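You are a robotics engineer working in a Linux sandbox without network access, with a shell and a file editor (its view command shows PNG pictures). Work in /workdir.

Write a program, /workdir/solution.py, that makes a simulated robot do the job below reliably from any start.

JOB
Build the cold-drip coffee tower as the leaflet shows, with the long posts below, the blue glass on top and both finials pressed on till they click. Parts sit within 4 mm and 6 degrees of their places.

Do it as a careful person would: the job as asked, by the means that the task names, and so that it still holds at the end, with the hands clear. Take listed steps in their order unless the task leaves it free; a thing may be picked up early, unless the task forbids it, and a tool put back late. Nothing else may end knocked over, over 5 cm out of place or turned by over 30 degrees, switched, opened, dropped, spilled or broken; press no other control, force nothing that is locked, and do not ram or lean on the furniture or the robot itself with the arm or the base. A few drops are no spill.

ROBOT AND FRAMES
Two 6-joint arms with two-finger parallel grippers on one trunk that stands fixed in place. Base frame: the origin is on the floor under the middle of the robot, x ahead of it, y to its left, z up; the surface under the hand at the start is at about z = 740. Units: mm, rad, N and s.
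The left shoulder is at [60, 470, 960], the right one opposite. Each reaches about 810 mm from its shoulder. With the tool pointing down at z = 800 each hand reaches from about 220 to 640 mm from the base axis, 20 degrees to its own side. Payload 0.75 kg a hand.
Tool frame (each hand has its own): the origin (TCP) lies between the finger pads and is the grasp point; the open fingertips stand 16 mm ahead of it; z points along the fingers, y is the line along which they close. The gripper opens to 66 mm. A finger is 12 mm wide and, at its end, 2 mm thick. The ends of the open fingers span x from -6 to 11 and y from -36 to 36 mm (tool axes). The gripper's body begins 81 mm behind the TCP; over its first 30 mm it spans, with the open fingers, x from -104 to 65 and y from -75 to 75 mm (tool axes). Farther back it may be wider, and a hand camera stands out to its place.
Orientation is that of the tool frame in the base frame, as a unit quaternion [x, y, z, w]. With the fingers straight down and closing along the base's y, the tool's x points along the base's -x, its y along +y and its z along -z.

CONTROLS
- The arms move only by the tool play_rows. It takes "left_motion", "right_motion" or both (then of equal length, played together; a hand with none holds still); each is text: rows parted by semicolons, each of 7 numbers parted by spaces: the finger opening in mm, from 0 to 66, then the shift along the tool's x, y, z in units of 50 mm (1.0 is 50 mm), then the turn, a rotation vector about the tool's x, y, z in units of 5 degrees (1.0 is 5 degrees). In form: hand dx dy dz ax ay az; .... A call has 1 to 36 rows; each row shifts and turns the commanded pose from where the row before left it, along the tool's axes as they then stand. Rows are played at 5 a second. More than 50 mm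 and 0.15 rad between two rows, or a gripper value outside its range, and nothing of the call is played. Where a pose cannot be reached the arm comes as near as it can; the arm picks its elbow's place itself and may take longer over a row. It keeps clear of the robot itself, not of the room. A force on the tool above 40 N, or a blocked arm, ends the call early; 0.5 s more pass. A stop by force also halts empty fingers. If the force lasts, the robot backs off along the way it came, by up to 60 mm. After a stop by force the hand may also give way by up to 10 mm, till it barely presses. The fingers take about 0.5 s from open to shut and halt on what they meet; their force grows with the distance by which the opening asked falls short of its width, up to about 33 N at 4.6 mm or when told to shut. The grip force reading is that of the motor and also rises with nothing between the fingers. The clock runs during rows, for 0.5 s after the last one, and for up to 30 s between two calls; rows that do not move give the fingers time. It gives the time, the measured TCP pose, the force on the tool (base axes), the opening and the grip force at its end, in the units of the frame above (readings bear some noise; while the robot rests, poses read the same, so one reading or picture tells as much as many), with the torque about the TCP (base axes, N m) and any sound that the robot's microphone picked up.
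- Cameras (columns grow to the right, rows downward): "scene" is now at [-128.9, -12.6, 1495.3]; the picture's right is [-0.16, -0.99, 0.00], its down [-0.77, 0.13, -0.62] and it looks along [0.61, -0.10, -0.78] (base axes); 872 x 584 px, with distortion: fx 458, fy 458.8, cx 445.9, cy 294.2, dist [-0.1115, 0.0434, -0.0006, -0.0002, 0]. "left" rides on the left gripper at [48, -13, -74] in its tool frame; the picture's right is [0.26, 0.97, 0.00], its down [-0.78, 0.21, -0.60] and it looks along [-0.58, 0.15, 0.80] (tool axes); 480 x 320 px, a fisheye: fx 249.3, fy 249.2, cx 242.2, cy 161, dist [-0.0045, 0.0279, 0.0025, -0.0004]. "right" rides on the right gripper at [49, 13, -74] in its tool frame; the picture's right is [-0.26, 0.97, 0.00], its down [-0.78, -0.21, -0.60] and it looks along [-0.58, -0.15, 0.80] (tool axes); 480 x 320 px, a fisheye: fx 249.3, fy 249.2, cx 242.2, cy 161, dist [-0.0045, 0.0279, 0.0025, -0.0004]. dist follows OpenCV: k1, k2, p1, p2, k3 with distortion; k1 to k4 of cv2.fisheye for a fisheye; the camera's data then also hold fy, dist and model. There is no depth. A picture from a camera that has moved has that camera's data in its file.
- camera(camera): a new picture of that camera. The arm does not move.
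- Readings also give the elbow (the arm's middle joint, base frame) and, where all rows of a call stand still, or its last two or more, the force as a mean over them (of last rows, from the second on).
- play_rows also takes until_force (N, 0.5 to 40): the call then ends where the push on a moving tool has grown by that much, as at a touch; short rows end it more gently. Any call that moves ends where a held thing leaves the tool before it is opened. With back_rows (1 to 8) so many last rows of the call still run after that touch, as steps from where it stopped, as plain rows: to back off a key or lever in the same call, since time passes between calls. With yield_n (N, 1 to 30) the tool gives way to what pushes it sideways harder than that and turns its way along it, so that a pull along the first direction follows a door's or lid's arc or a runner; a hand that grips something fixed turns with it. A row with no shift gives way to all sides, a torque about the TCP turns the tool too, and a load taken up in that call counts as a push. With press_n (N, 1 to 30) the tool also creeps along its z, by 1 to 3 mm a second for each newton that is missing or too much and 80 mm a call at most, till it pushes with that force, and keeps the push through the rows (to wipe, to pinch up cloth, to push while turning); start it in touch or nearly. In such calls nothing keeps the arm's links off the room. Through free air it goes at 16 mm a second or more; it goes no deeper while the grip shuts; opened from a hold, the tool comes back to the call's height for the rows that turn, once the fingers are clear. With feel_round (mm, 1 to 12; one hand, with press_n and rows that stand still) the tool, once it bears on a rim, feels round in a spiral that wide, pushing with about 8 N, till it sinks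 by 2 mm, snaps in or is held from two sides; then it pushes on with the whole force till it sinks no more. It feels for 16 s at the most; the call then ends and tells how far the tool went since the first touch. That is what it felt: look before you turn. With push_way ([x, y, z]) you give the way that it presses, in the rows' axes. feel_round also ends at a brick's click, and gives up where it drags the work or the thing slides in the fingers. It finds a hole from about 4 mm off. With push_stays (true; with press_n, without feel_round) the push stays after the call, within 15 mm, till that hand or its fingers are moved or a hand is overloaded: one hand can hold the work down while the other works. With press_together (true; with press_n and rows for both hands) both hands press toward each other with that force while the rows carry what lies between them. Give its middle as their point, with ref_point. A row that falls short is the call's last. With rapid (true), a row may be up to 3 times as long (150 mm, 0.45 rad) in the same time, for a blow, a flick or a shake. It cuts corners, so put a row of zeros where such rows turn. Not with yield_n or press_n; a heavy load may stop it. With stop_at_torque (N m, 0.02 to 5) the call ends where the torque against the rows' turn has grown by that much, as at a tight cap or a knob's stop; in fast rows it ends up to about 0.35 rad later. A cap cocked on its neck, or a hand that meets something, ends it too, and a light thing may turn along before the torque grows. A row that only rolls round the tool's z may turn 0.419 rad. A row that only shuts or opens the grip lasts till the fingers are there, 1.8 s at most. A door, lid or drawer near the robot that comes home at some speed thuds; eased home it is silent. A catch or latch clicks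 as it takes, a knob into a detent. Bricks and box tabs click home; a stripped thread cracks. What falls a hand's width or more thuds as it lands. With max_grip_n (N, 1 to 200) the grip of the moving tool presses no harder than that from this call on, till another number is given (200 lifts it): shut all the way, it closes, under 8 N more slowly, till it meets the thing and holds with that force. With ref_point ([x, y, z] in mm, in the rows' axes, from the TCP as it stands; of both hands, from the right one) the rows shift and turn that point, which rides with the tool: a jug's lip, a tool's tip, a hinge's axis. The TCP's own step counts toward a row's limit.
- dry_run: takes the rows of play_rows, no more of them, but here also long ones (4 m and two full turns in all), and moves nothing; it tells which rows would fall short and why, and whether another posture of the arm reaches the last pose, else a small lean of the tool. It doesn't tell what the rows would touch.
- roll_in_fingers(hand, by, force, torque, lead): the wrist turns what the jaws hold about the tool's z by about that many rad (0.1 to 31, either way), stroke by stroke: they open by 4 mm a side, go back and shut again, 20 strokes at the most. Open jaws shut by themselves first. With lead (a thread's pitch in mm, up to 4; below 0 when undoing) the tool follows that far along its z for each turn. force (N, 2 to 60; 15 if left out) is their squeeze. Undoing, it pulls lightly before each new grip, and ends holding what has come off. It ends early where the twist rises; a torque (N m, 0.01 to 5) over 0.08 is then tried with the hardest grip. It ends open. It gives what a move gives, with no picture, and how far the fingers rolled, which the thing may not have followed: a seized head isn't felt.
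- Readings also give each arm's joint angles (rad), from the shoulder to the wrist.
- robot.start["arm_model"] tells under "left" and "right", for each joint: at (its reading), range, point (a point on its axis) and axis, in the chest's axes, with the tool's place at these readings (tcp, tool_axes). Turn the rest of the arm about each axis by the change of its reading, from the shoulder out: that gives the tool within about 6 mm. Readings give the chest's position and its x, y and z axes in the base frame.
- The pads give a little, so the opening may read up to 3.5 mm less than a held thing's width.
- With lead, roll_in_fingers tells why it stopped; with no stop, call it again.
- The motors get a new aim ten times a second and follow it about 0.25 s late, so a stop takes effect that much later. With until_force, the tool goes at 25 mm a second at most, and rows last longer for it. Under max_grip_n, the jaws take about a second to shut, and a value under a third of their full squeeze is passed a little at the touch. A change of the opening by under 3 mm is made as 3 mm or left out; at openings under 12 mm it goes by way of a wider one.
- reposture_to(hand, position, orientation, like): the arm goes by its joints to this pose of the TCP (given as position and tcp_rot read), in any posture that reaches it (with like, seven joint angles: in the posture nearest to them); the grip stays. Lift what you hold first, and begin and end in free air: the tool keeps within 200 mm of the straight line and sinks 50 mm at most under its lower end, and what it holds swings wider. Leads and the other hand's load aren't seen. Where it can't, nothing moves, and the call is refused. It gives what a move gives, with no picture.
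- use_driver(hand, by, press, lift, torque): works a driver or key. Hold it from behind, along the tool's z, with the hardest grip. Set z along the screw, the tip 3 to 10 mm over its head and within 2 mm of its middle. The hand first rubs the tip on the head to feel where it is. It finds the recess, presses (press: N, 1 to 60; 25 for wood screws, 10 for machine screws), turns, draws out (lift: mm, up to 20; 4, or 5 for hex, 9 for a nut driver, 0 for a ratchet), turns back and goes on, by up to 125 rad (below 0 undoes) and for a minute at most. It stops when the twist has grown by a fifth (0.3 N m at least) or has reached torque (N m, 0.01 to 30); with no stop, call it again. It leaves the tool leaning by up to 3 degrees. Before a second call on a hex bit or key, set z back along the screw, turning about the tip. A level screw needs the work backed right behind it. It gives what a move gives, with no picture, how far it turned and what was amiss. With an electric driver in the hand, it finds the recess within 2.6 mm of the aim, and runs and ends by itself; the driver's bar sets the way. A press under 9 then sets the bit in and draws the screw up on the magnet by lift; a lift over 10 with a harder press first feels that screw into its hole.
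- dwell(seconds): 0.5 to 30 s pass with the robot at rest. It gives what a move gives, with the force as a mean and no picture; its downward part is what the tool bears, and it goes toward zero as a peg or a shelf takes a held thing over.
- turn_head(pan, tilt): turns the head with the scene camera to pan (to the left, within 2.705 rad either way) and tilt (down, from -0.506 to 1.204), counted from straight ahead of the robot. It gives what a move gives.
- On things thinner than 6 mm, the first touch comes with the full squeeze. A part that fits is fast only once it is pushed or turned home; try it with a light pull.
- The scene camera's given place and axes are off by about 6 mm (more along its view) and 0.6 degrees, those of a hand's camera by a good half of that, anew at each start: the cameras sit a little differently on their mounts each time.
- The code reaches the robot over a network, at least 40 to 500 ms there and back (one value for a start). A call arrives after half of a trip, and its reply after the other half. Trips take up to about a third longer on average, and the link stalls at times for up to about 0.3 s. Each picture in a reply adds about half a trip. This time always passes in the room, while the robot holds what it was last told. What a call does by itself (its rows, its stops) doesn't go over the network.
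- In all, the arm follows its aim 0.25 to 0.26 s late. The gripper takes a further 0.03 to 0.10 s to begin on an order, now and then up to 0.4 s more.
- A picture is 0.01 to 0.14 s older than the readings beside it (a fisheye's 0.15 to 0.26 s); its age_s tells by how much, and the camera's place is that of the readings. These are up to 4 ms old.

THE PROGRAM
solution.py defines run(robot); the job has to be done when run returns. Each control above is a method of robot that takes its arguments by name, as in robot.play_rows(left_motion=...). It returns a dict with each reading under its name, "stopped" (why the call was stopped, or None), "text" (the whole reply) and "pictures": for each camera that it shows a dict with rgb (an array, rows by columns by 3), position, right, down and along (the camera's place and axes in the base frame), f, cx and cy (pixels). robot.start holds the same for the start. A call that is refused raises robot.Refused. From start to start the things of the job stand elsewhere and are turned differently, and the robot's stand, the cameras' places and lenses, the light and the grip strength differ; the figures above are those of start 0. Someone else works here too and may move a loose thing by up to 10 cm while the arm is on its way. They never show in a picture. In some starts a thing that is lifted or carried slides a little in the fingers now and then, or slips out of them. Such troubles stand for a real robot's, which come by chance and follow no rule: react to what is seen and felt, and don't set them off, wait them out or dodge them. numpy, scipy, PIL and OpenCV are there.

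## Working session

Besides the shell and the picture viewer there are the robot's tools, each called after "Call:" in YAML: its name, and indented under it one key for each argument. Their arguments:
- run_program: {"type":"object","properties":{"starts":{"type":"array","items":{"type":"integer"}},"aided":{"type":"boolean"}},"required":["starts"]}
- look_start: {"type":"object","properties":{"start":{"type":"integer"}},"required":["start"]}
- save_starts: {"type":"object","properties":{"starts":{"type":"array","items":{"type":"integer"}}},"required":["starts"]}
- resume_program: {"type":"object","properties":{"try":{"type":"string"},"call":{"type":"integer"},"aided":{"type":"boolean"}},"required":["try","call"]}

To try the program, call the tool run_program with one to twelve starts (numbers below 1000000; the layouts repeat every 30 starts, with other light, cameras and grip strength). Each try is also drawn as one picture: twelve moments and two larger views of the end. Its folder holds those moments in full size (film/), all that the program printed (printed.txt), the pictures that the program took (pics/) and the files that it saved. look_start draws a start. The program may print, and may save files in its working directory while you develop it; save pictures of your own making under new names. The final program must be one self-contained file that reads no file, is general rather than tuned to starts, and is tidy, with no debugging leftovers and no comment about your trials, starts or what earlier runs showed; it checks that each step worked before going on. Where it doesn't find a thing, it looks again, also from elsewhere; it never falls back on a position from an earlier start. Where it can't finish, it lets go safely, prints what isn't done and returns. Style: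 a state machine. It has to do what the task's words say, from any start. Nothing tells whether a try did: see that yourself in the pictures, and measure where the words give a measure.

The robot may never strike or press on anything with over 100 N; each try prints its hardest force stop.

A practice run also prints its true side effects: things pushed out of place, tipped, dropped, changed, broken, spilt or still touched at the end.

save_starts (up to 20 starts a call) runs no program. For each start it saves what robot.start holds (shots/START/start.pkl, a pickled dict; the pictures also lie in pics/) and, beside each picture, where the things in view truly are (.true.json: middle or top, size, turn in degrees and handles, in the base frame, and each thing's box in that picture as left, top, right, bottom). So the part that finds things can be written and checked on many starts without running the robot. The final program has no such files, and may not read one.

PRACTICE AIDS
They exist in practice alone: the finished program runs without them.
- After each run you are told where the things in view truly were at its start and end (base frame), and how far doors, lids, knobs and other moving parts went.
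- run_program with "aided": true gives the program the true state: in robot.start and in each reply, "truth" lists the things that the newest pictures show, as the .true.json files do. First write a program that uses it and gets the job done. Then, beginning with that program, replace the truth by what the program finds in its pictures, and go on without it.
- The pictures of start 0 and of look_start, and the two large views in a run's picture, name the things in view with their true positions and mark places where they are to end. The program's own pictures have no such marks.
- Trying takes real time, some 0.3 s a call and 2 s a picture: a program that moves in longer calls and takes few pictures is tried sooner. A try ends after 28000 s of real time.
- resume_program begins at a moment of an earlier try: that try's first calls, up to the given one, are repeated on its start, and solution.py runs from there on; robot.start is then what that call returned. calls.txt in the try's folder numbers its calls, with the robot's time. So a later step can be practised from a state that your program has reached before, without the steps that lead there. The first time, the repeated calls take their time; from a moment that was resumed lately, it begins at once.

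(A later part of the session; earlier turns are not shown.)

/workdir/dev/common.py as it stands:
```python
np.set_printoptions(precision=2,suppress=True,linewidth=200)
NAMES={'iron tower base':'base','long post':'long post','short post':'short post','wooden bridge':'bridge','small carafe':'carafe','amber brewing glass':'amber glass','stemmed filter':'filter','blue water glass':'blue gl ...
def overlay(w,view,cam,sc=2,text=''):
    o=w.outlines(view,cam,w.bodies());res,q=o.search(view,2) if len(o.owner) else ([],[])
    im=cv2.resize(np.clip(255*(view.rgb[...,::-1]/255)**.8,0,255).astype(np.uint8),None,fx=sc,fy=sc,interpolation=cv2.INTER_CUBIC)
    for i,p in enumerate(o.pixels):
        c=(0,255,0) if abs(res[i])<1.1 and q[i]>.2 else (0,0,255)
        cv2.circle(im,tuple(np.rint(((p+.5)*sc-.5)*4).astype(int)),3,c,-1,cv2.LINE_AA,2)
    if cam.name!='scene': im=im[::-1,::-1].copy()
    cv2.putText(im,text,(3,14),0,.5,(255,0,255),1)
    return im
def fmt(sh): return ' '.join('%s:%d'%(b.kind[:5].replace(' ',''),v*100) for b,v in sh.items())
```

```bash
cd /workdir && ls && wc -l src/* dev/* && cat build.sh && cat src/60_job*
```

```text
build.sh
crop.py
dev
lg.sh
mk.sh
mont.py
ov.py
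pics
runs
shots
solution.py
src
start0
tab.py
      101 src/10_math.py
      123 src/20_shapes.py
       68 src/25_parts.py
       28 src/28_palette.py
      173 src/30_view.py
      261 src/40_bodies.py
      301 src/45_world.py
      374 src/50_plan.py
      153 src/55_drive.py
      621 src/60_job.py
   990510 dev/ba.pkl
       94 dev/ba.py
      489 dev/cal.pkl
        5 dev/cal.py
       33 dev/cal2.py
       12 dev/common.py
       36 dev/diag.py
       38 dev/e1.py
       27 dev/e2.py
       29 dev/e3.py
       18 dev/e4.py
       18 dev/e5.py
       33 dev/e6.py
        5 dev/ed.py
       57 dev/fake.py
    10670 dev/fing.pkl
       26 dev/fing.py
       48 dev/fing2.py
       32 dev/head0.py
       73 dev/head1.py
       26 dev/kin.py
       29 dev/lib.py
       33 dev/mv.py
       47 dev/pal.py
     1180 dev/pal0.npy
     6503 dev/pal1.npy
        0 dev/queue.json
       33 dev/rect.py
    97615 dev/resid.pkl
       33 dev/resid.py
    98703 dev/resid_old.pkl
       14 dev/resplot.py
       13 dev/rp.py
       34 dev/sv.py
       13 dev/t1.py
       16 dev/t10.py
       23 dev/t11.py
       49 dev/t12.py
        3 dev/t13.py
       22 dev/t2.py
       13 dev/t20.py
       14 dev/t21.py
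        6 dev/t22.py
       13 dev/t23.py
       14 dev/t3.py
       28 dev/t4.py
       11 dev/t5.py
       14 dev/t6.py
       19 dev/t7.py
       24 dev/t8.py
       18 dev/t9.py
      133 dev/tail.py
       42 dev/x_press.py
  1209194 total
#!/bin/bash
# ./build.sh [extra python lines]  -> development build;  ./build.sh final -> final build
cd /workdir
if [ "$1" = final ]; then cat src/*.py > solution.py; else cat src/*.py dev/common.py dev/tail.py > solution.py; echo -e "$1" >> solution.py; fi
python3 -m py_compile solution.py && wc -l solution.py; rm -rf __pycache__

# ---------------------------------------------------------------- the tower

Step = namedtuple("Step", "kind height entry")      # entry: how far above its seat the part may first touch
LOWER = PLATE + LONG                                # undersides of the bridges, above the table
UPPER = LOWER + BRIDGE + SHORT
STEPS = [Step("carafe", PLATE, 7),
         *[Step("long post", PLATE, PIN)] * 2,
         Step("bridge", LOWER, LONG_TENON),
         Step("amber glass", LOWER + BRIDGE - FOOT, FOOT),
         Step("filter", LOWER + BRIDGE - FOOT + 3, 56),
         *[Step("short post", LOWER + BRIDGE, LONG_TENON - BRIDGE)] * 2,
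         Step("bridge", UPPER, SHORT_TENON),
         *[Step("finial", UPPER + BRIDGE, SHORT_TENON - BRIDGE)] * 2,
         Step("blue glass", UPPER + BRIDGE - FOOT, FOOT),
         Step("lid", UPPER + BRIDGE - FOOT + 72.1, 8)]
PAIRED = ("long post", "short post", "finial")


class Tower:
    """The parts that stand on the base, in the leaflet's order, and the seat of the next one."""

    def __init__(self, base):
        self.base, self.built, self.clicked = base, [], set()

    @property
    def step(self):
        return STEPS[len(self.built)]

    @property
    def kind(self):
        return self.step.kind

    def open_sides(self):
        if self.kind not in PAIRED:
            return [0]
        return [side for side in (-1, 1) if not any(part.kind == self.kind and part.local.p[0] * side > 0
                                                    for part in self.built)]

    def place(self, side):
        """The next part's place by the leaflet, in the base's frame."""
        return Pose((side * SPAN, 0, self.step.height))

    def seats(self, part, side):
        """Whether the part sits in the next place."""
        return (part.kind == self.kind and part.carrier is self.base and not part.doubted and part.local.lean < 5 * DEGREE
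                and np.hypot(*offset_of(part, part.local, self.place(side))) < 3.5)

    def fast(self, part):
        return part.kind != "finial" or part in self.clicked

    def admit(self, part):
        """Counts a part as built if it is home in an open place."""
        home = self.fast(part) and any(self.seats(part, side) for side in self.open_sides())
        self.built += [part] * home
        return home

    def outlook(self, kind, loose):
        """How things will stand when the last part of a kind has its turn, with its seat and entry."""
        kinds = [step.kind for step in STEPS]
        last = max(number for number, other in enumerate(kinds) if other == kind)
        poses = [self.base.pose * Pose((SPAN * (other in PAIRED) * (-1) ** number, 0, height))
                 for number, (other, height, _) in enumerate(STEPS)]
        added = [poses[number].out(SHAPES[kinds[number]].skin) for number in range(len(self.built), last)]
        gone = [part for part in loose if part.kind in STYLES and part.kind not in kinds[last:]]
        return Outlook(gone, np.vstack(added + [np.zeros((0, 3))])), poses[last], STEPS[last].entry

    def seat(self, side):
        """The next part's pose that suits the parts below it, as they stand."""
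        seat = self.place(side)
        posts = sorted([part for part in self.built if "post" in part.kind and part.kind != self.kind][-2:],
                       key=lambda part: part.local.p[0])
        tips = [part.local.out(part.shape.high * UP) for part in posts]
        if self.kind == "bridge":
            seat.p[:2], span = (tips[0] + tips[1])[:2] / 2, tips[1] - tips[0]
            seat.R = about_z(np.arctan2(span[1], span[0]))
        elif self.kind in ("short post", "finial"):
            seat.p[:2] = tips[side > 0][:2]
        elif tips:
            seat.p[:2] = [part for part in self.built if part.kind not in PAIRED][-1].local.p[:2]
        return self.base.pose * seat


def offset_of(part, pose, seat):
    """How far a part at this pose lies beside the seat (a bridge at its worse hole), and how far above it."""
    if part.kind != "bridge":
        return length((pose.p - seat.p)[:2]), pose.p[2] - seat.p[2]
    holes = np.array([[-SPAN, 0, 0], [SPAN, 0, 0]])
    misses = pose.out(holes) - seat.out(holes * np.sign(pose.R[:, 0] @ seat.R[:, 0]))
    return np.linalg.norm(misses[:, :2], axis=1).max(), misses[:, 2].max()


# ---------------------------------------------------------------- the job

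IN_HAND = np.array([1.5, 0.4, 1.5, 0.015, 0.05, 0.015])      # how a part may settle in the fingers
SEATED = np.array([0.8, 0.8, 1.5, 0.012, 0.012, 0.006])      # how a part may settle on its seat
SLID = np.array([6, 0.5, 6, 0.04, 0.2, 0.04])                # how it may slide in them
CLICK = "snap"                                                # what the microphone makes of a finial going home
STRADDLE = 8.5                                                # the opening at which both fingers bear on a finial's top
SETBACKS = 8                                                  # troubles with one part before the job is given up


class Job:
    """The state machine: each state is a method that does its work and returns the next state."""

    def __init__(self, robot):
        self.robot = robot
        self.world = World(robot.start)
        self.planner = Planner(self.world)
        self.tower = Tower(self.world.base)
        self.servos = {arm: Servo(robot, self.world, arm) for arm in self.world.arms}
        self.part = self.arm = self.hold = self.stop = self.spin = self.side = None
        self.setbacks = self.tries = 0
        self.shares = {}             # what each camera's last close look has found
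        self.searched = []           # the parts that were looked for, each with the spot

    def run(self):
        state = self.survey
        while state:
            try:
                state = state()
            except (Trouble, self.robot.Refused) as trouble:
                print("trouble:", trouble)
                self.setbacks += 1
                state = self.give_up if self.setbacks > SETBACKS else self.recover

    # ------------------------------------------------------------ states

    def survey(self):
        """Finds the parts with the head's camera, then lets each hand find its own true place among them."""
        world = self.world
        self.robot.turn_head(pan=-0.1, tilt=0.88)
        for arm in world.arms:
            self.park(arm)
        view = self.snap(world.head)
        for part in world.missing:
            world.find(part, view, world.head, 0, fallen=False)
        world.fit(view, world.head)
        world.map_table(view)
        for part in world.parts:
            if part.known and not part.carrier and world.beyond.query(part.pose.p)[0] < 10:
                part.forget()
        for arm in world.arms:
            self.calibrate(arm)
            self.park(arm)
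        return self.take_stock

    def take_stock(self):
        """Checks that the loose parts are where they were."""
        if len(self.tower.built) == len(STEPS):
            return self.finish
        if any(map(self.tower.admit, self.loose())):
            return self.take_stock
        self.scan(self.world.head)
        if self.world.missing:
            return self.comb
        self.searched = []
        return self.regain if self.arm and self.arm.held else self.look_ahead

    def comb(self):
        """Looks for a missing part with a hand's camera, at the likeliest spot that has not been searched yet."""
        world, part = self.world, self.world.missing[0]
        grid = table_grid((240, 430, 620), np.arange(-500, 500, 180)).reshape(-1, 3)
        spots = ([part.middle] if part.known else []) + [part.trace, *sorted(grid, key=lambda spot: length(spot - part.trace))]
        done = [spot for other, spot in self.searched if other is part]
        spot = next((spot for spot in spots if all(length(spot - other) > 45 for other in done)), None)
        if spot is None or len(done) > len(spots) + 4:
            self.searched, self.setbacks = [], self.setbacks + SETBACKS // 2
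            raise Trouble(f"cannot find the {part.kind}")
        self.searched.append((part, spot))
        for arm in sorted(world.arms, key=lambda arm: length(arm.shoulder - spot)):
            if not arm.held and self.view_from(arm, spot[None], 200 if part.known else 250, self.setbacks % 3 * 0.3):
                self.scan(arm.camera)
                if part not in world.missing or len(done) > 1:
                    break
        if part in world.missing and len(done) == 1:
            for arm in world.arms:
                self.park(arm)
        return self.take_stock

    def look_ahead(self):
        """Moves aside a part that the growing tower would bar from the hands."""
        planner, tower, loose = self.planner, self.tower, self.loose()
        for part in loose:
            if part.kind in STYLES and part.carrier is not tower.base and length((part.pose.p - tower.base.pose.p)[:2]) < 260:
                outlook, seat, entry = tower.outlook(part.kind, loose)
                later = min(planner.takings(part, outlook).values(), default=99)
                takings, plan = planner.takings(part) if later > RELAY else {}, None
                if min(takings.values(), default=99) < later - RELAY:
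                    plan = planner.shunt(part, takings, planner.settings(part, seat, entry, outlook), outlook)
                elif later == 99:
                    plan = planner.unblock(part, loose)
                if plan:
                    return self.begin(plan)
        return self.choose

    def choose(self):
        """Picks the part, arm and hold for the next step; of two seats the harder one comes first."""
        planner, tower, options = self.planner, self.tower, []
        parts = [part for part in self.loose() if part.kind == tower.kind]
        takings = {part: planner.takings(part) for part in [part for part in parts if part.carrier is tower.base] or parts}
        for side in tower.open_sides():
            settings = planner.settings(next(iter(takings)), tower.seat(side), tower.step.entry)
            plans = [plan for part in takings if (plan := planner.transfer(part, takings[part], settings))]
            if plans:
                options.append((min(settings.values()), min(plans, key=lambda plan: plan.cost), side))
        if options:
            return self.begin(*max(options, key=lambda option: option[0])[1:])
        for part in takings:
            if plan := planner.unblock(part, self.loose()):
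                return self.begin(plan)
        raise Trouble(f"no way to bring the {tower.kind} to its seat")

    def begin(self, plan, side=None):
        _, self.part, self.arm, self.hold, self.stop = plan
        self.side, self.spin, self.tries = side, None, 0
        return self.approach

    def approach(self):
        """Brings the open fingers round the part, looking at it on the way."""
        part, arm, hold, servo = self.part, self.arm, self.hold, self.servos[self.arm]
        stance = self.planner.taking(self.planner.room(arm, part), part, hold)
        self.travel(arm, stance.postures[1], hold.opening, stance.postures)
        for back in (25, 0):
            believed = part.pose.p
            if self.find_near(part, arm.camera, leeway(part)) < AGREES:
                part.doubt()
            if part.doubted or length(part.pose.p - believed) > 12:
                raise Trouble(f"the {part.kind} is not where it was")
            target = hold.beside(part.pose * stance.spin * hold.tool, back)
            servo.line(target, stride=14)
        if length(target.p - arm.pose.p) > 1.5:
            servo.line(target, stride=5)
        return self.grasp

    def grasp(self):
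        """Shuts the fingers, lifts the part straight up and sees how it lies in them."""
        part, arm, servo = self.part, self.arm, self.servos[self.arm]
        servo.fingers(0)
        if not self.holding():
            part.doubt()
            raise Trouble(f"the fingers missed the {part.kind}")
        if part.carrier:
            part.carrier.loosen(on_table(1, 0.01))
        rise = lift_of(part)
        part.put(centred(arm.pose.inverse() * part.pose, arm.pad, part.kind), IN_HAND, arm)
        arm.held, servo.heard = part, ""
        servo.lag.load(STYLES[part.kind].mass)
        servo.line(arm.pose.shifted(rise * UP), stride=9)
        self.watch(arm)
        return self.carry

    def carry(self):
        """Brings the part above its seat, with the other hand's camera watching from the side."""
        part, arm, observer = self.part, self.arm, self.world.other(self.arm)
        stance = self.stance()
        if not stance:
            raise Trouble(f"the {part.kind} cannot be set down as it is held")
        self.spin = stance.spin
        posted = not self.stop and self.post(observer, stance.postures)
        posted &= not self.travel(arm, stance.postures[1], 0, stance.postures)
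        part.loosen(IN_HAND)
        if not self.stop and not posted:
            self.post(observer, stance.postures)
        return self.set_down if self.stop else self.align

    def set_down(self):
        """Stands the part on the table."""
< truncated lines 353-393 >
...slides in the fingers."""
        self.bear_down(self.arm.pose, (12, 19, 25, 31, 36))
        return self.release

    def release(self):
        self.let_go(self.tower.place(self.side) * self.spin, SEATED, self.world.base)
        self.tries = 0
        return self.inspect if self.tower.fast(self.part) else self.tamp

    def tamp(self):
        """Presses a finial that has not clicked with the ends of both fingers, each time a little elsewhere."""
        part, arm, servo = self.part, self.arm, self.servos[self.arm]
        if self.find_near(part, arm.camera, ASTRAY) < AGREES or not self.tower.seats(part, self.side):
            return self.inspect
        axes, servo.grip = arm.pose.R, STRADDLE
        nail = NAIL + (1.2 * ((self.tries + 1) % 3 - 1), arm.pad[1], 0)
        for rise in (12, 0):
            touch = Pose(part.pose.out(part.shape.high * UP) - axes @ nail, axes)
            servo.line(touch.shifted(rise * UP), stride=3 + 0.6 * rise, learn=rise > 0, still=2)
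            for watcher in self.world.arms * (rise > 0):
                self.look(watcher.camera)
        self.bear_down(touch, (10, 18, 25, 31, 37, 43))
        self.let_go(part.local, SEATED, self.world.base)
        self.tries += 1
        return self.inspect if self.tower.fast(part) or self.tries == 6 else self.tamp

    def inspect(self):
        """Checks with the hands' cameras that the part is home."""
        part, shares = self.part, []
        for arm in (self.arm, self.world.other(self.arm)):
            shares.append(self.find_near(part, arm.camera, ASTRAY))
            if shares[-1] > 0.7 and self.tower.seats(part, self.side):
                break
        if max(shares) < AGREES:
            part.doubt()
        if not self.tower.admit(part):
            raise Trouble(f"the {part.kind} is not home")
        self.setbacks = 0
        return self.take_stock

    def recover(self):
        """Works out what has become of the part in hand, and brings the hand clear to go on from there."""
        part, arm = self.part, self.arm
        if not arm:
            return self.take_stock if all(arm.calibrated for arm in self.world.arms) else self.survey
        servo = self.servos[arm]
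        if arm.held and self.holding():
            beside, above = self.offset() if self.spin else (99, 0)
            if beside < 30 and above < self.entry() + HOVER - 5:
                servo.line(arm.pose.shifted((self.entry() + HOVER - above) * UP), stride=6, learn=False)
            self.jostle()
            self.find_near(part, arm.camera, SLID)
            return self.take_stock
        if arm.held:
            part.forget()
            arm.held = None
            servo.lag.load(0)
        servo.fingers(max(self.hold.opening, arm.opening))
        self.arm = None
        if part.doubted or Room(self.world, arm).clearance(arm.q, arm.opening) < 15:
            servo.line(self.hold.beside(arm.pose, 40), stride=10)
            self.scan(arm.camera)
        return self.take_stock

    def regain(self):
        """Tries again with the part that is still held; if that has failed before, by way of the table."""
        if self.stop or self.setbacks % 2 == 0 or not self.stance():
            self.stop = self.planner.way_down(self.part, self.arm, self.hold)
            if not self.stop:
                raise Trouble(f"no place to set the {self.part.kind} down")
        return self.carry

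    def finish(self):
        for arm in self.world.arms:
            self.park(arm)
        print("the tower is built")

    def give_up(self):
        """Sets down what is held, clears the hands away and tells what is left undone."""
        for attempt in (self.put_away, *(partial(self.park, arm) for arm in self.world.arms)):
            try:
                attempt()
            except (Trouble, self.robot.Refused) as trouble:
                print("trouble:", trouble)
        print("not done:", ", ".join(step.kind for step in STEPS[len(self.tower.built):]) or "parking the arms")

    def put_away(self):
        if self.arm and self.arm.held and self.holding():
            self.stop = self.planner.way_down(self.part, self.arm, self.hold)
            if self.stop:
                self.carry()
                self.set_down()

    # ------------------------------------------------------------ looking

    def snap(self, camera):
        return self.world.open_view(camera, self.robot.camera(camera=camera.name)["pictures"][camera.name])

    def look(self, camera):
        view = self.snap(camera)
        return view, self.world.fit(view, camera)

    def calibrate(self, arm):
        """Lets a hand's camera see the parts from several places, which tells where the arm's joints truly stand."""
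        near, agreed = np.array([260, -200.0 * arm.side, TABLE]), 0
        centre = self.world.base.pose.p if self.world.base.known else self.world.base.trace
        for target, distance, pitch in 2 * ((near + (170, 0, 0), 330, 0), (near, 240, 0), (centre, 220, 40)):
            if agreed < 3 and self.view_from(arm, target[None], distance, pitch * DEGREE):
                shares = [share for body, share in self.look(arm.camera)[1].items() if body.slot]
                agreed += np.median(shares or [0]) > SURE
        if agreed < 2:
            raise Trouble(f"the {arm.name} hand's camera does not see the parts where the head's does")
        arm.calibrated = True

    def scan(self, camera):
        """Searches a picture for the loose parts that are missing, or that it does not show well where they should be."""
        world = self.world
        view, shares = self.look(camera)
        for part in self.loose():
            if part.carrier not in world.arms and (part in world.missing or shares.get(part, 1) < SURE):
                before = shares.get(part, 0)
                share = self.search(part, view, camera, before)
                if part.known and camera is not world.head and share > SURE and clear_in(view, part):
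                    part.doubted = False
                elif part in shares and before < 0.25 and share == before and camera is not world.head:
                    part.forget()
                if share > before and len(world.group(part)) > 1:
                    shares.update(world.fit(view, camera, world.group(part)))

    def search(self, part, view, camera, share):
        """Searches a view for a part: round its believed pose, in its seat and all over; tells the best share."""
        world, tower = self.world, self.tower
        if part.known and 0 < share < SURE:
            share = world.seek(part, view, camera, share, leeway(part))
        if part.known and not part.doubted:
            if share > SURE:
                return share
            before = part.middle
            found = world.find(part, view, camera, share, fallen=False)
            if found > share or share < 0.25:
                part.doubted, part.trace = True, np.r_[before[:2], TABLE]
            return found
        if not part.known and part.kind == tower.kind and world.base.known:
            for side in tower.open_sides():
                part.put(tower.place(side), SEATED, world.base)
                if (found := world.seek(part, view, camera, 0, ASTRAY)) > SURE:
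                    return found
            part.anchor = part.carrier = None
        if part.carrier and share > SURE:
            return share
        return world.find(part, view, camera, share, fallen=True)

    def find_near(self, part, camera, sigmas):
        """Looks at a part, and if it does not show well, round about it; tells the share of its outline found."""
        view, self.shares[camera] = self.look(camera)
        share = self.shares[camera].get(part, 0)
        if part in self.shares[camera] and share < SURE:
            return self.world.seek(part, view, camera, share, sigmas)
        return share

    def check_base(self):
        """Makes sure that the hands' last pictures showed the base where it is believed to be."""
        base = self.world.base
        if not self.tower.built and max(shares.get(base, 0) for shares in self.shares.values()) < SURE:
            base.doubt()
            raise Trouble("the base is not where it was")

    def watch(self, *arms):
        """Looks at the held part, the holding hand first."""
        shares = [self.find_near(self.part, arm.camera, SLID) for arm in sorted(arms, key=lambda arm: not arm.held)]
        if not self.holding():
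            raise Trouble(f"the {self.part.kind} has left the fingers")
        if max(shares) < AGREES:
            raise Trouble(f"the {self.part.kind} is not seen in the fingers")

    def view_from(self, arm, points, distance, pitch, across=None, busy=()):
        """Takes the arm to where its camera sees the points, clear of the busy postures of the other arm."""
        other = self.world.other(arm)
        for balls in (np.vstack([other.balls(q, WIDE) for q in (other.q, *busy)]), None):
            for goal in self.planner.viewpoints(Room(self.world, arm, other=balls), points, distance, pitch, across)[:3]:
                if self.go(arm, goal, WIDE):
                    return True
            if busy:
                break
            self.park(other)
        return False

    def post(self, observer, busy):
        """Sets the other hand to watch the joint that is being made, across the holding hand's own view."""
        seat = self.goal().shifted(self.entry() * UP)
        points = seat.out([(x, 0, z) for z in (-5, 15) for x in ((-SPAN, SPAN) if self.part.kind == "bridge" else (0,))])
        across = seat.p - (self.arm.tool(busy[0]) * self.arm.camera.local).p
        return self.view_from(observer, points, 190 if self.part.kind == "bridge" else 150, 35 * DEGREE, across, busy)

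    # ------------------------------------------------------------ moving

    def go(self, arm, goal, opening):
        """Takes the arm to a posture if there is a free way, slowly where it is narrow."""
        room = Room(self.world, arm)
        width = arm.opening if arm.held else max(opening, arm.opening)
        way = room.route(goal, width, self.world.random)
        if way:
            self.servos[arm].grip = opening
            self.servos[arm].follow(way, lambda q: np.clip(8 + room.clearance(q, width, True), 14, 45), still=2)
        return bool(way)

    def travel(self, arm, goal, opening, busy=()):
        """Takes the arm to a posture; tells whether the other arm had to make way, for it or for the busy postures."""
        other = self.world.other(arm)
        mine, theirs = np.vstack([arm.balls(q, WIDE) for q in (goal, *busy)]), other.balls(other.q, other.opening)
        apart = np.linalg.norm(mine[:, None, :3] - theirs[:, :3], axis=2) - mine[:, 3:] - theirs[:, 3]
        if apart.min() > 22 and self.go(arm, goal, opening):
            return False
        self.park(other)
        if not self.go(arm, goal, opening):
            raise Trouble(f"no free way for the {arm.name} arm")
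        return True

    def park(self, arm):
        point = np.array([230, -520.0 * arm.side, 1020])
        goal = arm.joints(Pose(point, heading(arm.bearing(point), 0)))
        if np.abs(goal - arm.q).max() > 0.1 and not self.go(arm, goal, 0 if arm.held else WIDE):
            raise Trouble(f"no free way back for the {arm.name} arm")

    def sink(self, height, enough):
        """Lowers the held part towards a height above its seat; tells whether it has come low enough."""
        self.servos[self.arm].line(self.tool_at(height), stride=5, learn=False, still=2)
        self.jostle()
        self.watch(*self.world.arms)
        return self.offset()[1] < enough

    def bear_down(self, touch, forces):
        """Pushes down from the touch with one force after another until there is a click or the hand slides away."""
        arm, servo, drift = self.arm, self.servos[self.arm], np.zeros(3)
        try:
            for newtons in forces:
                if CLICK in servo.heard or length(touch.p - arm.pose.p) > 4.5:
                    break
                servo.push(touch.shifted(-drift), newtons)
                drift += 0.6 * (arm.pose.p - touch.p) * (1, 1, 0)
            servo.push(arm.pose, 0)
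        except Trouble as trouble:
            print("trouble:", trouble)
        self.jostle()
        if CLICK in servo.heard:
            self.tower.clicked.add(self.part)

    def let_go(self, pose, sigmas, carrier):
        """Opens the fingers and draws the hand back from the part, which is then believed at this pose."""
        arm, servo = self.arm, self.servos[self.arm]
        servo.fingers(self.hold.opening)
        arm.held = None
        servo.lag.load(0)
        self.part.put(pose, sigmas, carrier)
        servo.line(self.hold.beside(arm.pose, APPROACH), stride=14, still=2)

    # ------------------------------------------------------------ reckoning

    def loose(self):
        return [part for part in self.world.parts if part not in self.tower.built]

    def goal(self):
        return self.stop or self.tower.seat(self.side)

    def entry(self):
        return 0.0 if self.stop else self.tower.step.entry

    def stance(self):
        """How the arm would stand with the held part at its goal."""
        return self.planner.setting(self.planner.room(self.arm, self.part), self.part, self.hold, self.goal(),
                                    self.entry(), self.part.local.inverse())

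    def tool_at(self, height):
        """The tool's pose that has the held part this far above its goal."""
        return (self.goal() * self.spin * self.part.local.inverse()).shifted(height * UP)

    def offset(self):
        return offset_of(self.part, self.part.pose, self.goal())

    def holding(self):
        return -8 < self.arm.opening - self.hold.width < 4

    def jostle(self):
        """Allows for what a touch may have done to the held part and to the tower."""
        self.part.loosen(IN_HAND * 0.7)
        self.world.base.loosen(on_table(0.3, 0.002))
        for part in self.tower.built:
            part.loosen(SEATED * (0.2, 0.2, 0, 0.2, 0.2, 0.2))


def leeway(part):
    """By how much a part may be off from where it is believed to rest."""
    return on_table(6, 0.15) + ASTRAY * (part.carrier is not None or part.pose.lean > 0.03)


def clear_in(view, part):
    """Whether a view shows a part from near enough to be sure of it."""
    return view.shows(view.pixels(part.middle), 20) and length(part.middle - view.pose.p) < 300 + 2 * part.shape.reach


def centred(pose, pad, kind):
    """A part's pose in the tool frame once the fingers have drawn it square between them."""
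    axes = pose.R[:, [2, 0] if kind == "bridge" else [2]].T
    twist = np.zeros(6)
    for axis in axes:
        if abs(axis[1]) < 0.2:
            twist[3:] -= axis[1] * unit(np.cross(axis, (0, 1, 0)))
    pose = Pose(pad).nudged(twist) * Pose(-pad) * pose
    return pose if kind == "bridge" else pose.shifted((0, pad[1] - pose.p[1], 0))


def run(robot):
    Job(robot).run()
```

```bash
cd /workdir && sed -n 235,285p src/60_job.py && cat src/10_math.py src/25_parts.py src/20_shapes.py
```

```text
    def grasp(self):
        """Shuts the fingers, lifts the part straight up and sees how it lies in them."""
        part, arm, servo = self.part, self.arm, self.servos[self.arm]
        servo.fingers(0)
        if not self.holding():
            part.doubt()
            raise Trouble(f"the fingers missed the {part.kind}")
        if part.carrier:
            part.carrier.loosen(on_table(1, 0.01))
        rise = lift_of(part)
        part.put(centred(arm.pose.inverse() * part.pose, arm.pad, part.kind), IN_HAND, arm)
        arm.held, servo.heard = part, ""
        servo.lag.load(STYLES[part.kind].mass)
        servo.line(arm.pose.shifted(rise * UP), stride=9)
        self.watch(arm)
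        return self.carry

    def carry(self):
        """Brings the part above its seat, with the other hand's camera watching from the side."""
        part, arm, observer = self.part, self.arm, self.world.other(self.arm)
        stance = self.stance()
        if not stance:
            raise Trouble(f"the {part.kind} cannot be set down as it is held")
        self.spin = stance.spin
        posted = not self.stop and self.post(observer, stance.postures)
        posted &= not self.travel(arm, stance.postures[1], 0, stance.postures)
        part.loosen(IN_HAND)
        if not self.stop and not posted:
            self.post(observer, stance.postures)
        return self.set_down if self.stop else self.align

    def set_down(self):
        """Stands the part on the table."""
        for height in (6, -1):
            self.watch(self.arm)
            self.servos[self.arm].line(self.tool_at(height), stride=7, learn=height > 0)
        self.let_go(Pose(self.stop.p + (self.part.pose.p - self.stop.p) * (1, 1, 0), (self.stop * self.spin).R),
                    on_table(2, 0.02), None)
        if self.stop.lean > TOPPLED:
            self.part.doubt()
        return self.take_stock

    def align(self):
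        """Lowers the part to just above the first touch, until it is true to its seat."""
        servo, hover = self.servos[self.arm], self.entry() + 7
        self.watch(*self.world.arms)
        self.check_base()
        for way in [[hover]] + 3 * [[hover + 14, hover]]:
            servo.line(*map(self.tool_at, way), stride=6, still=2)
            self.watch(*self.world.arms)
from collections import namedtuple
from functools import partial
from itertools import islice, product

import cv2
import numpy as np
from scipy.linalg import block_diag
from scipy.spatial import ConvexHull, cKDTree
from scipy.spatial.transform import Rotation

# ---------------------------------------------------------------- frames

UP = np.array([0.0, 0.0, 1.0])
TABLE = 740.0
DEGREE = np.pi / 180


def unit(v):
    return v / np.maximum(np.linalg.norm(v, axis=-1, keepdims=True), 1e-12)


def length(v):
    return float(np.linalg.norm(v))


def wrap(angle):
    return (angle + np.pi) % (2 * np.pi) - np.pi


def turn(vector):
    """Rotation matrix of a rotation vector."""
    return cv2.Rodrigues(np.asarray(vector, float))[0]


def turn_vector(matrix):
    return Rotation.from_matrix(matrix).as_rotvec()


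def about_y(angle):
    c, s = np.cos(angle), np.sin(angle)
    return np.array([[c, 0, s], [0, 1, 0], [-s, 0, c]])


def about_z(angle):
    c, s = np.cos(angle), np.sin(angle)
    return np.array([[c, -s, 0], [s, c, 0], [0, 0, 1]])


def cross_matrix(v):
    return np.array([[0, -v[2], v[1]], [v[2], 0, -v[0]], [-v[1], v[0], 0]])


def lever(origin, axes=np.eye(3)):
    """Maps a small shift and turn, given along these axes about this origin, to one about the outer origin."""
    return np.block([[axes, cross_matrix(origin) @ axes], [np.zeros((3, 3)), axes]])


def heading(yaw, pitch):
    """Tool axes with the fingers raised by pitch from straight down, towards the bearing yaw."""
    return about_z(yaw) @ about_y(np.pi - pitch)


class Pose:
    """A rigid placement: position p and rotation matrix R."""

    def __init__(self, p=(0, 0, 0), R=None):
        self.p = np.array(p, float)
        self.R = np.eye(3) if R is None else np.array(R, float)

    def __mul__(self, other):
        return Pose(self.R @ other.p + self.p, self.R @ other.R)

    def inverse(self):
        return Pose(-self.R.T @ self.p, self.R.T)

    def out(self, points):
        """Points given in this frame, in the outer frame."""
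        return np.asarray(points, float) @ self.R.T + self.p

    def into(self, points):
        """Points given in the outer frame, in this frame."""
        return (np.asarray(points, float) - self.p) @ self.R

    def shifted(self, shift):
        return Pose(self.p + shift, self.R)

    def nudged(self, twist):
        """Shifted by twist[:3] and turned about its own origin by twist[3:], in the outer axes."""
        return Pose(self.p + twist[:3], turn(twist[3:]) @ self.R)

    def twist_to(self, other):
        return np.r_[other.p - self.p, turn_vector(other.R @ self.R.T)]

    @property
    def yaw(self):
        return float(np.arctan2(self.R[1, 0], self.R[0, 0]))

    @property
    def lean(self):
        return float(np.arccos(np.clip(self.R[2, 2], -1, 1)))


SPAN = 68.0          # from the tower's axis to a post's
PLATE = 20.5         # top of the base plate
PIN = 17.2           # length of a pin of the base
BRIDGE = 12.0        # thickness of a bridge
LONG, LONG_TENON = 105.5, 29.5       # a long post up to its shoulder, and its tenon
SHORT, SHORT_TENON = 71.8, 23.2
FOOT = 20.6          # length of a glass's foot, which hangs through the bridge
RACK = 9.7           # top of the peg board
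PEGS = (-75.0, -25.0, 25.0, 75.0)


def post(shoulder, tenon):
    height = shoulder + tenon
    return 0, 0, [(0, 0, BRASS), (9.6, 0, BRASS), (9.6, 21.8, BRASS), (9.55, 21.8, WALNUT), (9.55, shoulder, WALNUT),
                  (4.9, shoulder, BEECH), (4.9, height - 1.4, BEECH), (3.5, height, BEECH), (0, height, BEECH)]


def glass(radius, height, stuff):
    return 0, 0, [(0, 0, BRASS), (19.3, 0, BRASS), (20.8, 1.5, BRASS), (20.8, 3, stuff), (20.8, FOOT, stuff),
                  (radius, FOOT, stuff), (radius, height, stuff), (radius - 3, height, stuff),
                  (radius - 3, FOOT + 3, stuff), (0, FOOT + 3, stuff)]


def pin(x, z, height, stuff):
    return x, 0, [(4.75, z, stuff), (4.75, z + height - 1, stuff), (3.75, z + height, stuff), (0, z + height, stuff)]


def finger(side):
    tip = [(x, y, 15.2) for x in (-1.45, 8.3) for y in (0.1, 1.8)]
    waist = [(-16.2, 4.25, -25), (16.4, 3.8, -25), (-16.2, 10.95, -25), (16.4, 19.5, -25)]
    root = [(-26, y, -39) for y in (7, 18)] + [(x, y, -80) for x in (-30, 22) for y in (8.5, 29)]
    knuckle = [(17.6 + 10.8 * np.cos(a), y, -50.3 + 10.8 * np.sin(a)) for a in np.arange(8) * np.pi / 4
               for y in (6.5, 27)]
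    blocks = [(tip + waist, BLACK), (waist + root, UNSEEN), (knuckle, UNSEEN)]
    return Shape(blocks=[(np.array(corners) * (1, side, 1), stuff) for corners, stuff in blocks], spacing=1.5)


SHAPES = {
    "base": Shape([pin(-SPAN, PLATE, PIN, BRASS), pin(SPAN, PLATE, PIN, BRASS),
                   (0, 0, [(r, PLATE + z, BRASS) for r, z in (
                       (34.55, 0), (34.55, 5.7), (33.55, 6.7), (32.85, 6.7), (31.85, 5.7), (31.85, 0))])],
                  [(slab(94.9, 54.95, 3.2, PLATE - 1.6, 15.3) + slab(93.3, 53.35, 3.2, PLATE, 13.7)[1::2], IRON)],
                  spacing=2.5),
    "board": Shape([pin(x, RACK, 14, BEECH) for x in PEGS], [(slab(99.8, 29.7, 0, RACK), BEECH)], spacing=4),
    "long post": Shape([post(LONG, LONG_TENON)]),
    "short post": Shape([post(SHORT, SHORT_TENON)]),
    "bridge": Shape([(0, 0, [(r, z, WALNUT) for r, z in (
                        (24, 0.4), (35.3, 0.4), (35.3, BRIDGE - 0.4), (24, BRIDGE - 0.4), (24, 0.4))])],
                    [(slab(25.8, 13.7, 0.2, BRIDGE - 0.2, x=x), WALNUT) for x in (-56.8, 56.8)], spacing=2.5),
    "carafe": Shape([(0, 0, [(r, z, CLEAR) for r, z in (
                        (0, 0), (27.5, 0), (29.2, 1.7), (29.2, 46), (29.8, 48.3), (21.9, 65.1), (22.85, 76), (0, 76))])],
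                    spacing=2.5, vague=1.0),
    "amber glass": Shape([glass(27.5, 58, AMBER)], vague=0.5),
    "blue glass": Shape([glass(28.95, 80, BLUE)], vague=0.5),
    "filter": Shape([(0, 0, [(0, 0, STEEL), (17.3, 0, STEEL), (17.3, 3.2, STEEL), (2.9, 3.2, STEEL), (2.9, 53.9, BLACK),
                             (6.7, 53.9, BLACK), (6.7, 67, BLACK), (5.7, 68, BLACK), (0, 68, BLACK)])], spacing=1.5),
    "finial": Shape([(0, 0, [(r, z, BRASS) for r, z in (
                        (0, 0), (9.1, 0), (9.7, 0.7), (9.7, 12), (10.55, 17.9), (10.55, 21.7), (8.65, 24), (0, 24))])],
                    spacing=1.5),
    "lid": Shape([(0, 0, [(0, 0, WALNUT), (25, 0, WALNUT), (26, 7.9, WALNUT), (29.7, 7.9, WALNUT), (29.7, 11.5, WALNUT),
                          (6.5, 11.5, WALNUT), (6.5, 22.9, BRASS), (8.6, 22.9, BRASS), (8.6, 29.3, BRASS),
                          (7.1, 30, BRASS), (0, 30, BRASS)])]),
}
# Height of the centre of gravity of the parts that can topple.
BALANCE = {"long post": 55, "short post": 40, "carafe": 32, "amber glass": 30, "blue glass": 40, "filter": 20,
           "finial": 14, "lid": 10}
FINGERS = {side: finger(side) for side in (-1, 1)}

# ---------------------------------------------------------------- shapes

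TOP, IRON, BRASS, WALNUT, BEECH, AMBER, BLUE, CLEAR, BLACK, STEEL, OTHER, UNSEEN = range(12)


class Shape:
    """A part as turned profiles and convex blocks, with the lines that can show as its outline.

    A profile is (x, y, [(radius, height, stuff of the band up to the next point), ...]);
    a block is (corner points, stuff); vague is how many millimetres its edges may seem off in a picture.
    """

    def __init__(self, profiles=(), blocks=(), spacing=2.0, vague=0.15):
        self.bands = np.array([(x, y, a[0], a[1], b[0], b[1] + 0.01 * (a[1] == b[1]), a[2])
                               for x, y, points in profiles
                               for a, b in zip(points, points[1:])]).reshape(-1, 7)
        self.blocks = []
        points, tangents, skin = [], [], []
        for x, y, r0, z0, r1, z1, _ in self.bands:
            for t in np.linspace(0, 1, 2 + int(np.hypot(r1 - r0, z1 - z0) / 6)):
                r = r0 + t * (r1 - r0)
                a = np.linspace(0, 2 * np.pi, 1 + int(r), endpoint=False)
                skin.append(np.c_[x + r * np.cos(a), y + r * np.sin(a), z0 + t * (z1 - z0) + 0 * a])
        for x, y, profile in profiles:
            for r, z, _ in profile:
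                if r > 0:
                    a = np.linspace(0, 2 * np.pi, max(24, int(2 * np.pi * r / spacing)), endpoint=False)
                    points.append(np.c_[x + r * np.cos(a), y + r * np.sin(a), z + 0 * a])
                    tangents.append(np.c_[-np.sin(a), np.cos(a), 0 * a] * (a[1] * r))
        for corners, stuff in blocks:
            hull = ConvexHull(np.array(corners, float))
            self.blocks.append((np.unique(hull.equations.round(6), axis=0), stuff))
            for a, b, c in hull.points[hull.simplices]:
                count = 1 + int(max(length(b - a), length(c - a), length(c - b)) / 6)
                u, v = np.array(np.triu_indices(count + 1))[:, :, None] / count
                skin.append(a + u * (b - a) + (1 - v) * (c - a))
            for i, j in zip(*np.nonzero(hull.neighbors > np.arange(len(hull.simplices))[:, None])):
                if hull.equations[i, :3] @ hull.equations[hull.neighbors[i, j], :3] < 0.9995:
                    a, b = hull.points[np.delete(hull.simplices[i], j)]
                    count = max(1, int(length(b - a) / spacing))
                    points.append(a + (b - a) * (np.arange(count)[:, None] + 0.5) / count)
                    tangents.append(np.tile((b - a) / count, (count, 1)))
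        self.points, self.tangents = np.vstack(points), np.vstack(tangents)
        skin = np.vstack(skin)
        self.skin = skin[np.unique(np.rint(skin / 5), axis=0, return_index=True)[1]]
        self.stuffs = sorted({int(kind) for kind in self.bands[:, 6]} | {kind for _, kind in self.blocks})
        self.low, self.high = self.points.min(0), self.points.max(0)
        self.middle = (self.low + self.high) / 2
        self.reach = float(np.linalg.norm(self.points - self.middle, axis=1).max()) + 1
        self.spacing, self.vague = spacing, vague

    def cast(self, origin, rays):
        """Distance to the first hit of each unit ray, and the stuff there."""
        depth, stuff = np.full(len(rays), np.inf), np.full(len(rays), OTHER)
        to_middle = self.middle - origin
        near = np.flatnonzero(to_middle @ to_middle - np.maximum(rays @ to_middle, 0) ** 2 < self.reach ** 2)
        if not len(near):
            return depth, stuff
        d = rays[near]
        hits, stuffs = [], []
        with np.errstate(all="ignore"):
            if len(self.bands):
                x, y, r0, z0, r1, z1, kind = self.bands.T
                slope = (r1 - r0) / (z1 - z0)
                ox, oy, radius = origin[0] - x, origin[1] - y, r0 + slope * (origin[2] - z0)
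                a = (d[:, :2] ** 2).sum(1)[:, None] - (d[:, 2:] * slope) ** 2
                b = d[:, :1] * ox + d[:, 1:2] * oy - d[:, 2:] * slope * radius
                root = np.sqrt(b * b - a * (ox * ox + oy * oy - radius * radius))
                for t in ((-b - root) / a, (-b + root) / a):
                    z = origin[2] + t * d[:, 2:]
                    hits.append(np.where((t > 0) & ((z - z0) * (z - z1) <= 0), t, np.inf))
                    stuffs.append(kind)
            for planes, kind in self.blocks:
                rate = d @ planes[:, :3].T
                t = -(planes[:, :3] @ origin + planes[:, 3]) / rate
                enter = np.where(rate < 0, t, -np.inf).max(1)
                leave = np.where(rate >= 0, t, np.inf).min(1)
                hits.append(np.where((enter < leave) & (enter > 0), enter, np.inf)[:, None])
                stuffs.append([kind])
        hits = np.hstack(hits)
        depth[near] = hits.min(1)
        stuff[near] = np.where(np.isfinite(depth[near]), np.concatenate(stuffs)[hits.argmin(1)], OTHER)
        return depth, stuff

    def outline(self, eye):
        """Points where, seen from the eye, the part ends or one stuff meets another.

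        Gives the points, their tangents (as long as the piece of line that each stands for),
        the outward directions across the line of sight, and the stuff inside.
        """
        points, tangents = [self.points], [self.tangents]
        for x, y, r0, z0, r1, z1, _ in self.bands:
            slope, away = (r1 - r0) / (z1 - z0), np.hypot(eye[0] - x, eye[1] - y)
            cosine = (r0 + slope * (eye[2] - z0)) / max(away, 1e-6)
            if abs(cosine) < 1 and abs(z1 - z0) > 1:
                count = max(1, int(np.hypot(r1 - r0, z1 - z0) / self.spacing))
                for side in (-1, 1):
                    a = np.arctan2(eye[1] - y, eye[0] - x) + side * np.arccos(cosine)
                    line = np.array([(r1 - r0) * np.cos(a), (r1 - r0) * np.sin(a), z1 - z0]) / count
                    start = np.array([x + r0 * np.cos(a), y + r0 * np.sin(a), z0])
                    points.append(start + line * (np.arange(count)[:, None] + 0.5))
                    tangents.append(np.tile(line, (count, 1)))
        points, tangents = np.vstack(points), np.vstack(tangents)
        sight = points - eye
        far = np.linalg.norm(sight, axis=1)
        across = unit(np.cross(tangents, sight))
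        depth, stuff = self.cast(eye, unit(np.vstack([sight - 0.04 * across, sight + 0.04 * across])))
        depth, stuff = depth.reshape(2, -1), stuff.reshape(2, -1)
        flip = depth[1] < depth[0]
        inside = np.where(flip, stuff[1], stuff[0])
        keep = ((stuff[0] != stuff[1]) & (stuff != UNSEEN).all(0)
                & (np.abs(depth.min(0) - far) < 2.5) & (depth.max(0) > far - 0.5))
        across[flip] *= -1
        return points[keep], tangents[keep], across[keep], inside[keep]


def slab(half_x, half_y, z0, z1, corner=0.0, x=0.0):
    """Corner points of a plate with rounded corners."""
    arc = np.linspace(0, np.pi / 2, 6 if corner else 1)
    return [(x + sx * (half_x - corner + corner * np.cos(a)), sy * (half_y - corner + corner * np.sin(a)), z)
            for sx in (-1, 1) for sy in (-1, 1) for a in arc for z in (z0, z1)]
```

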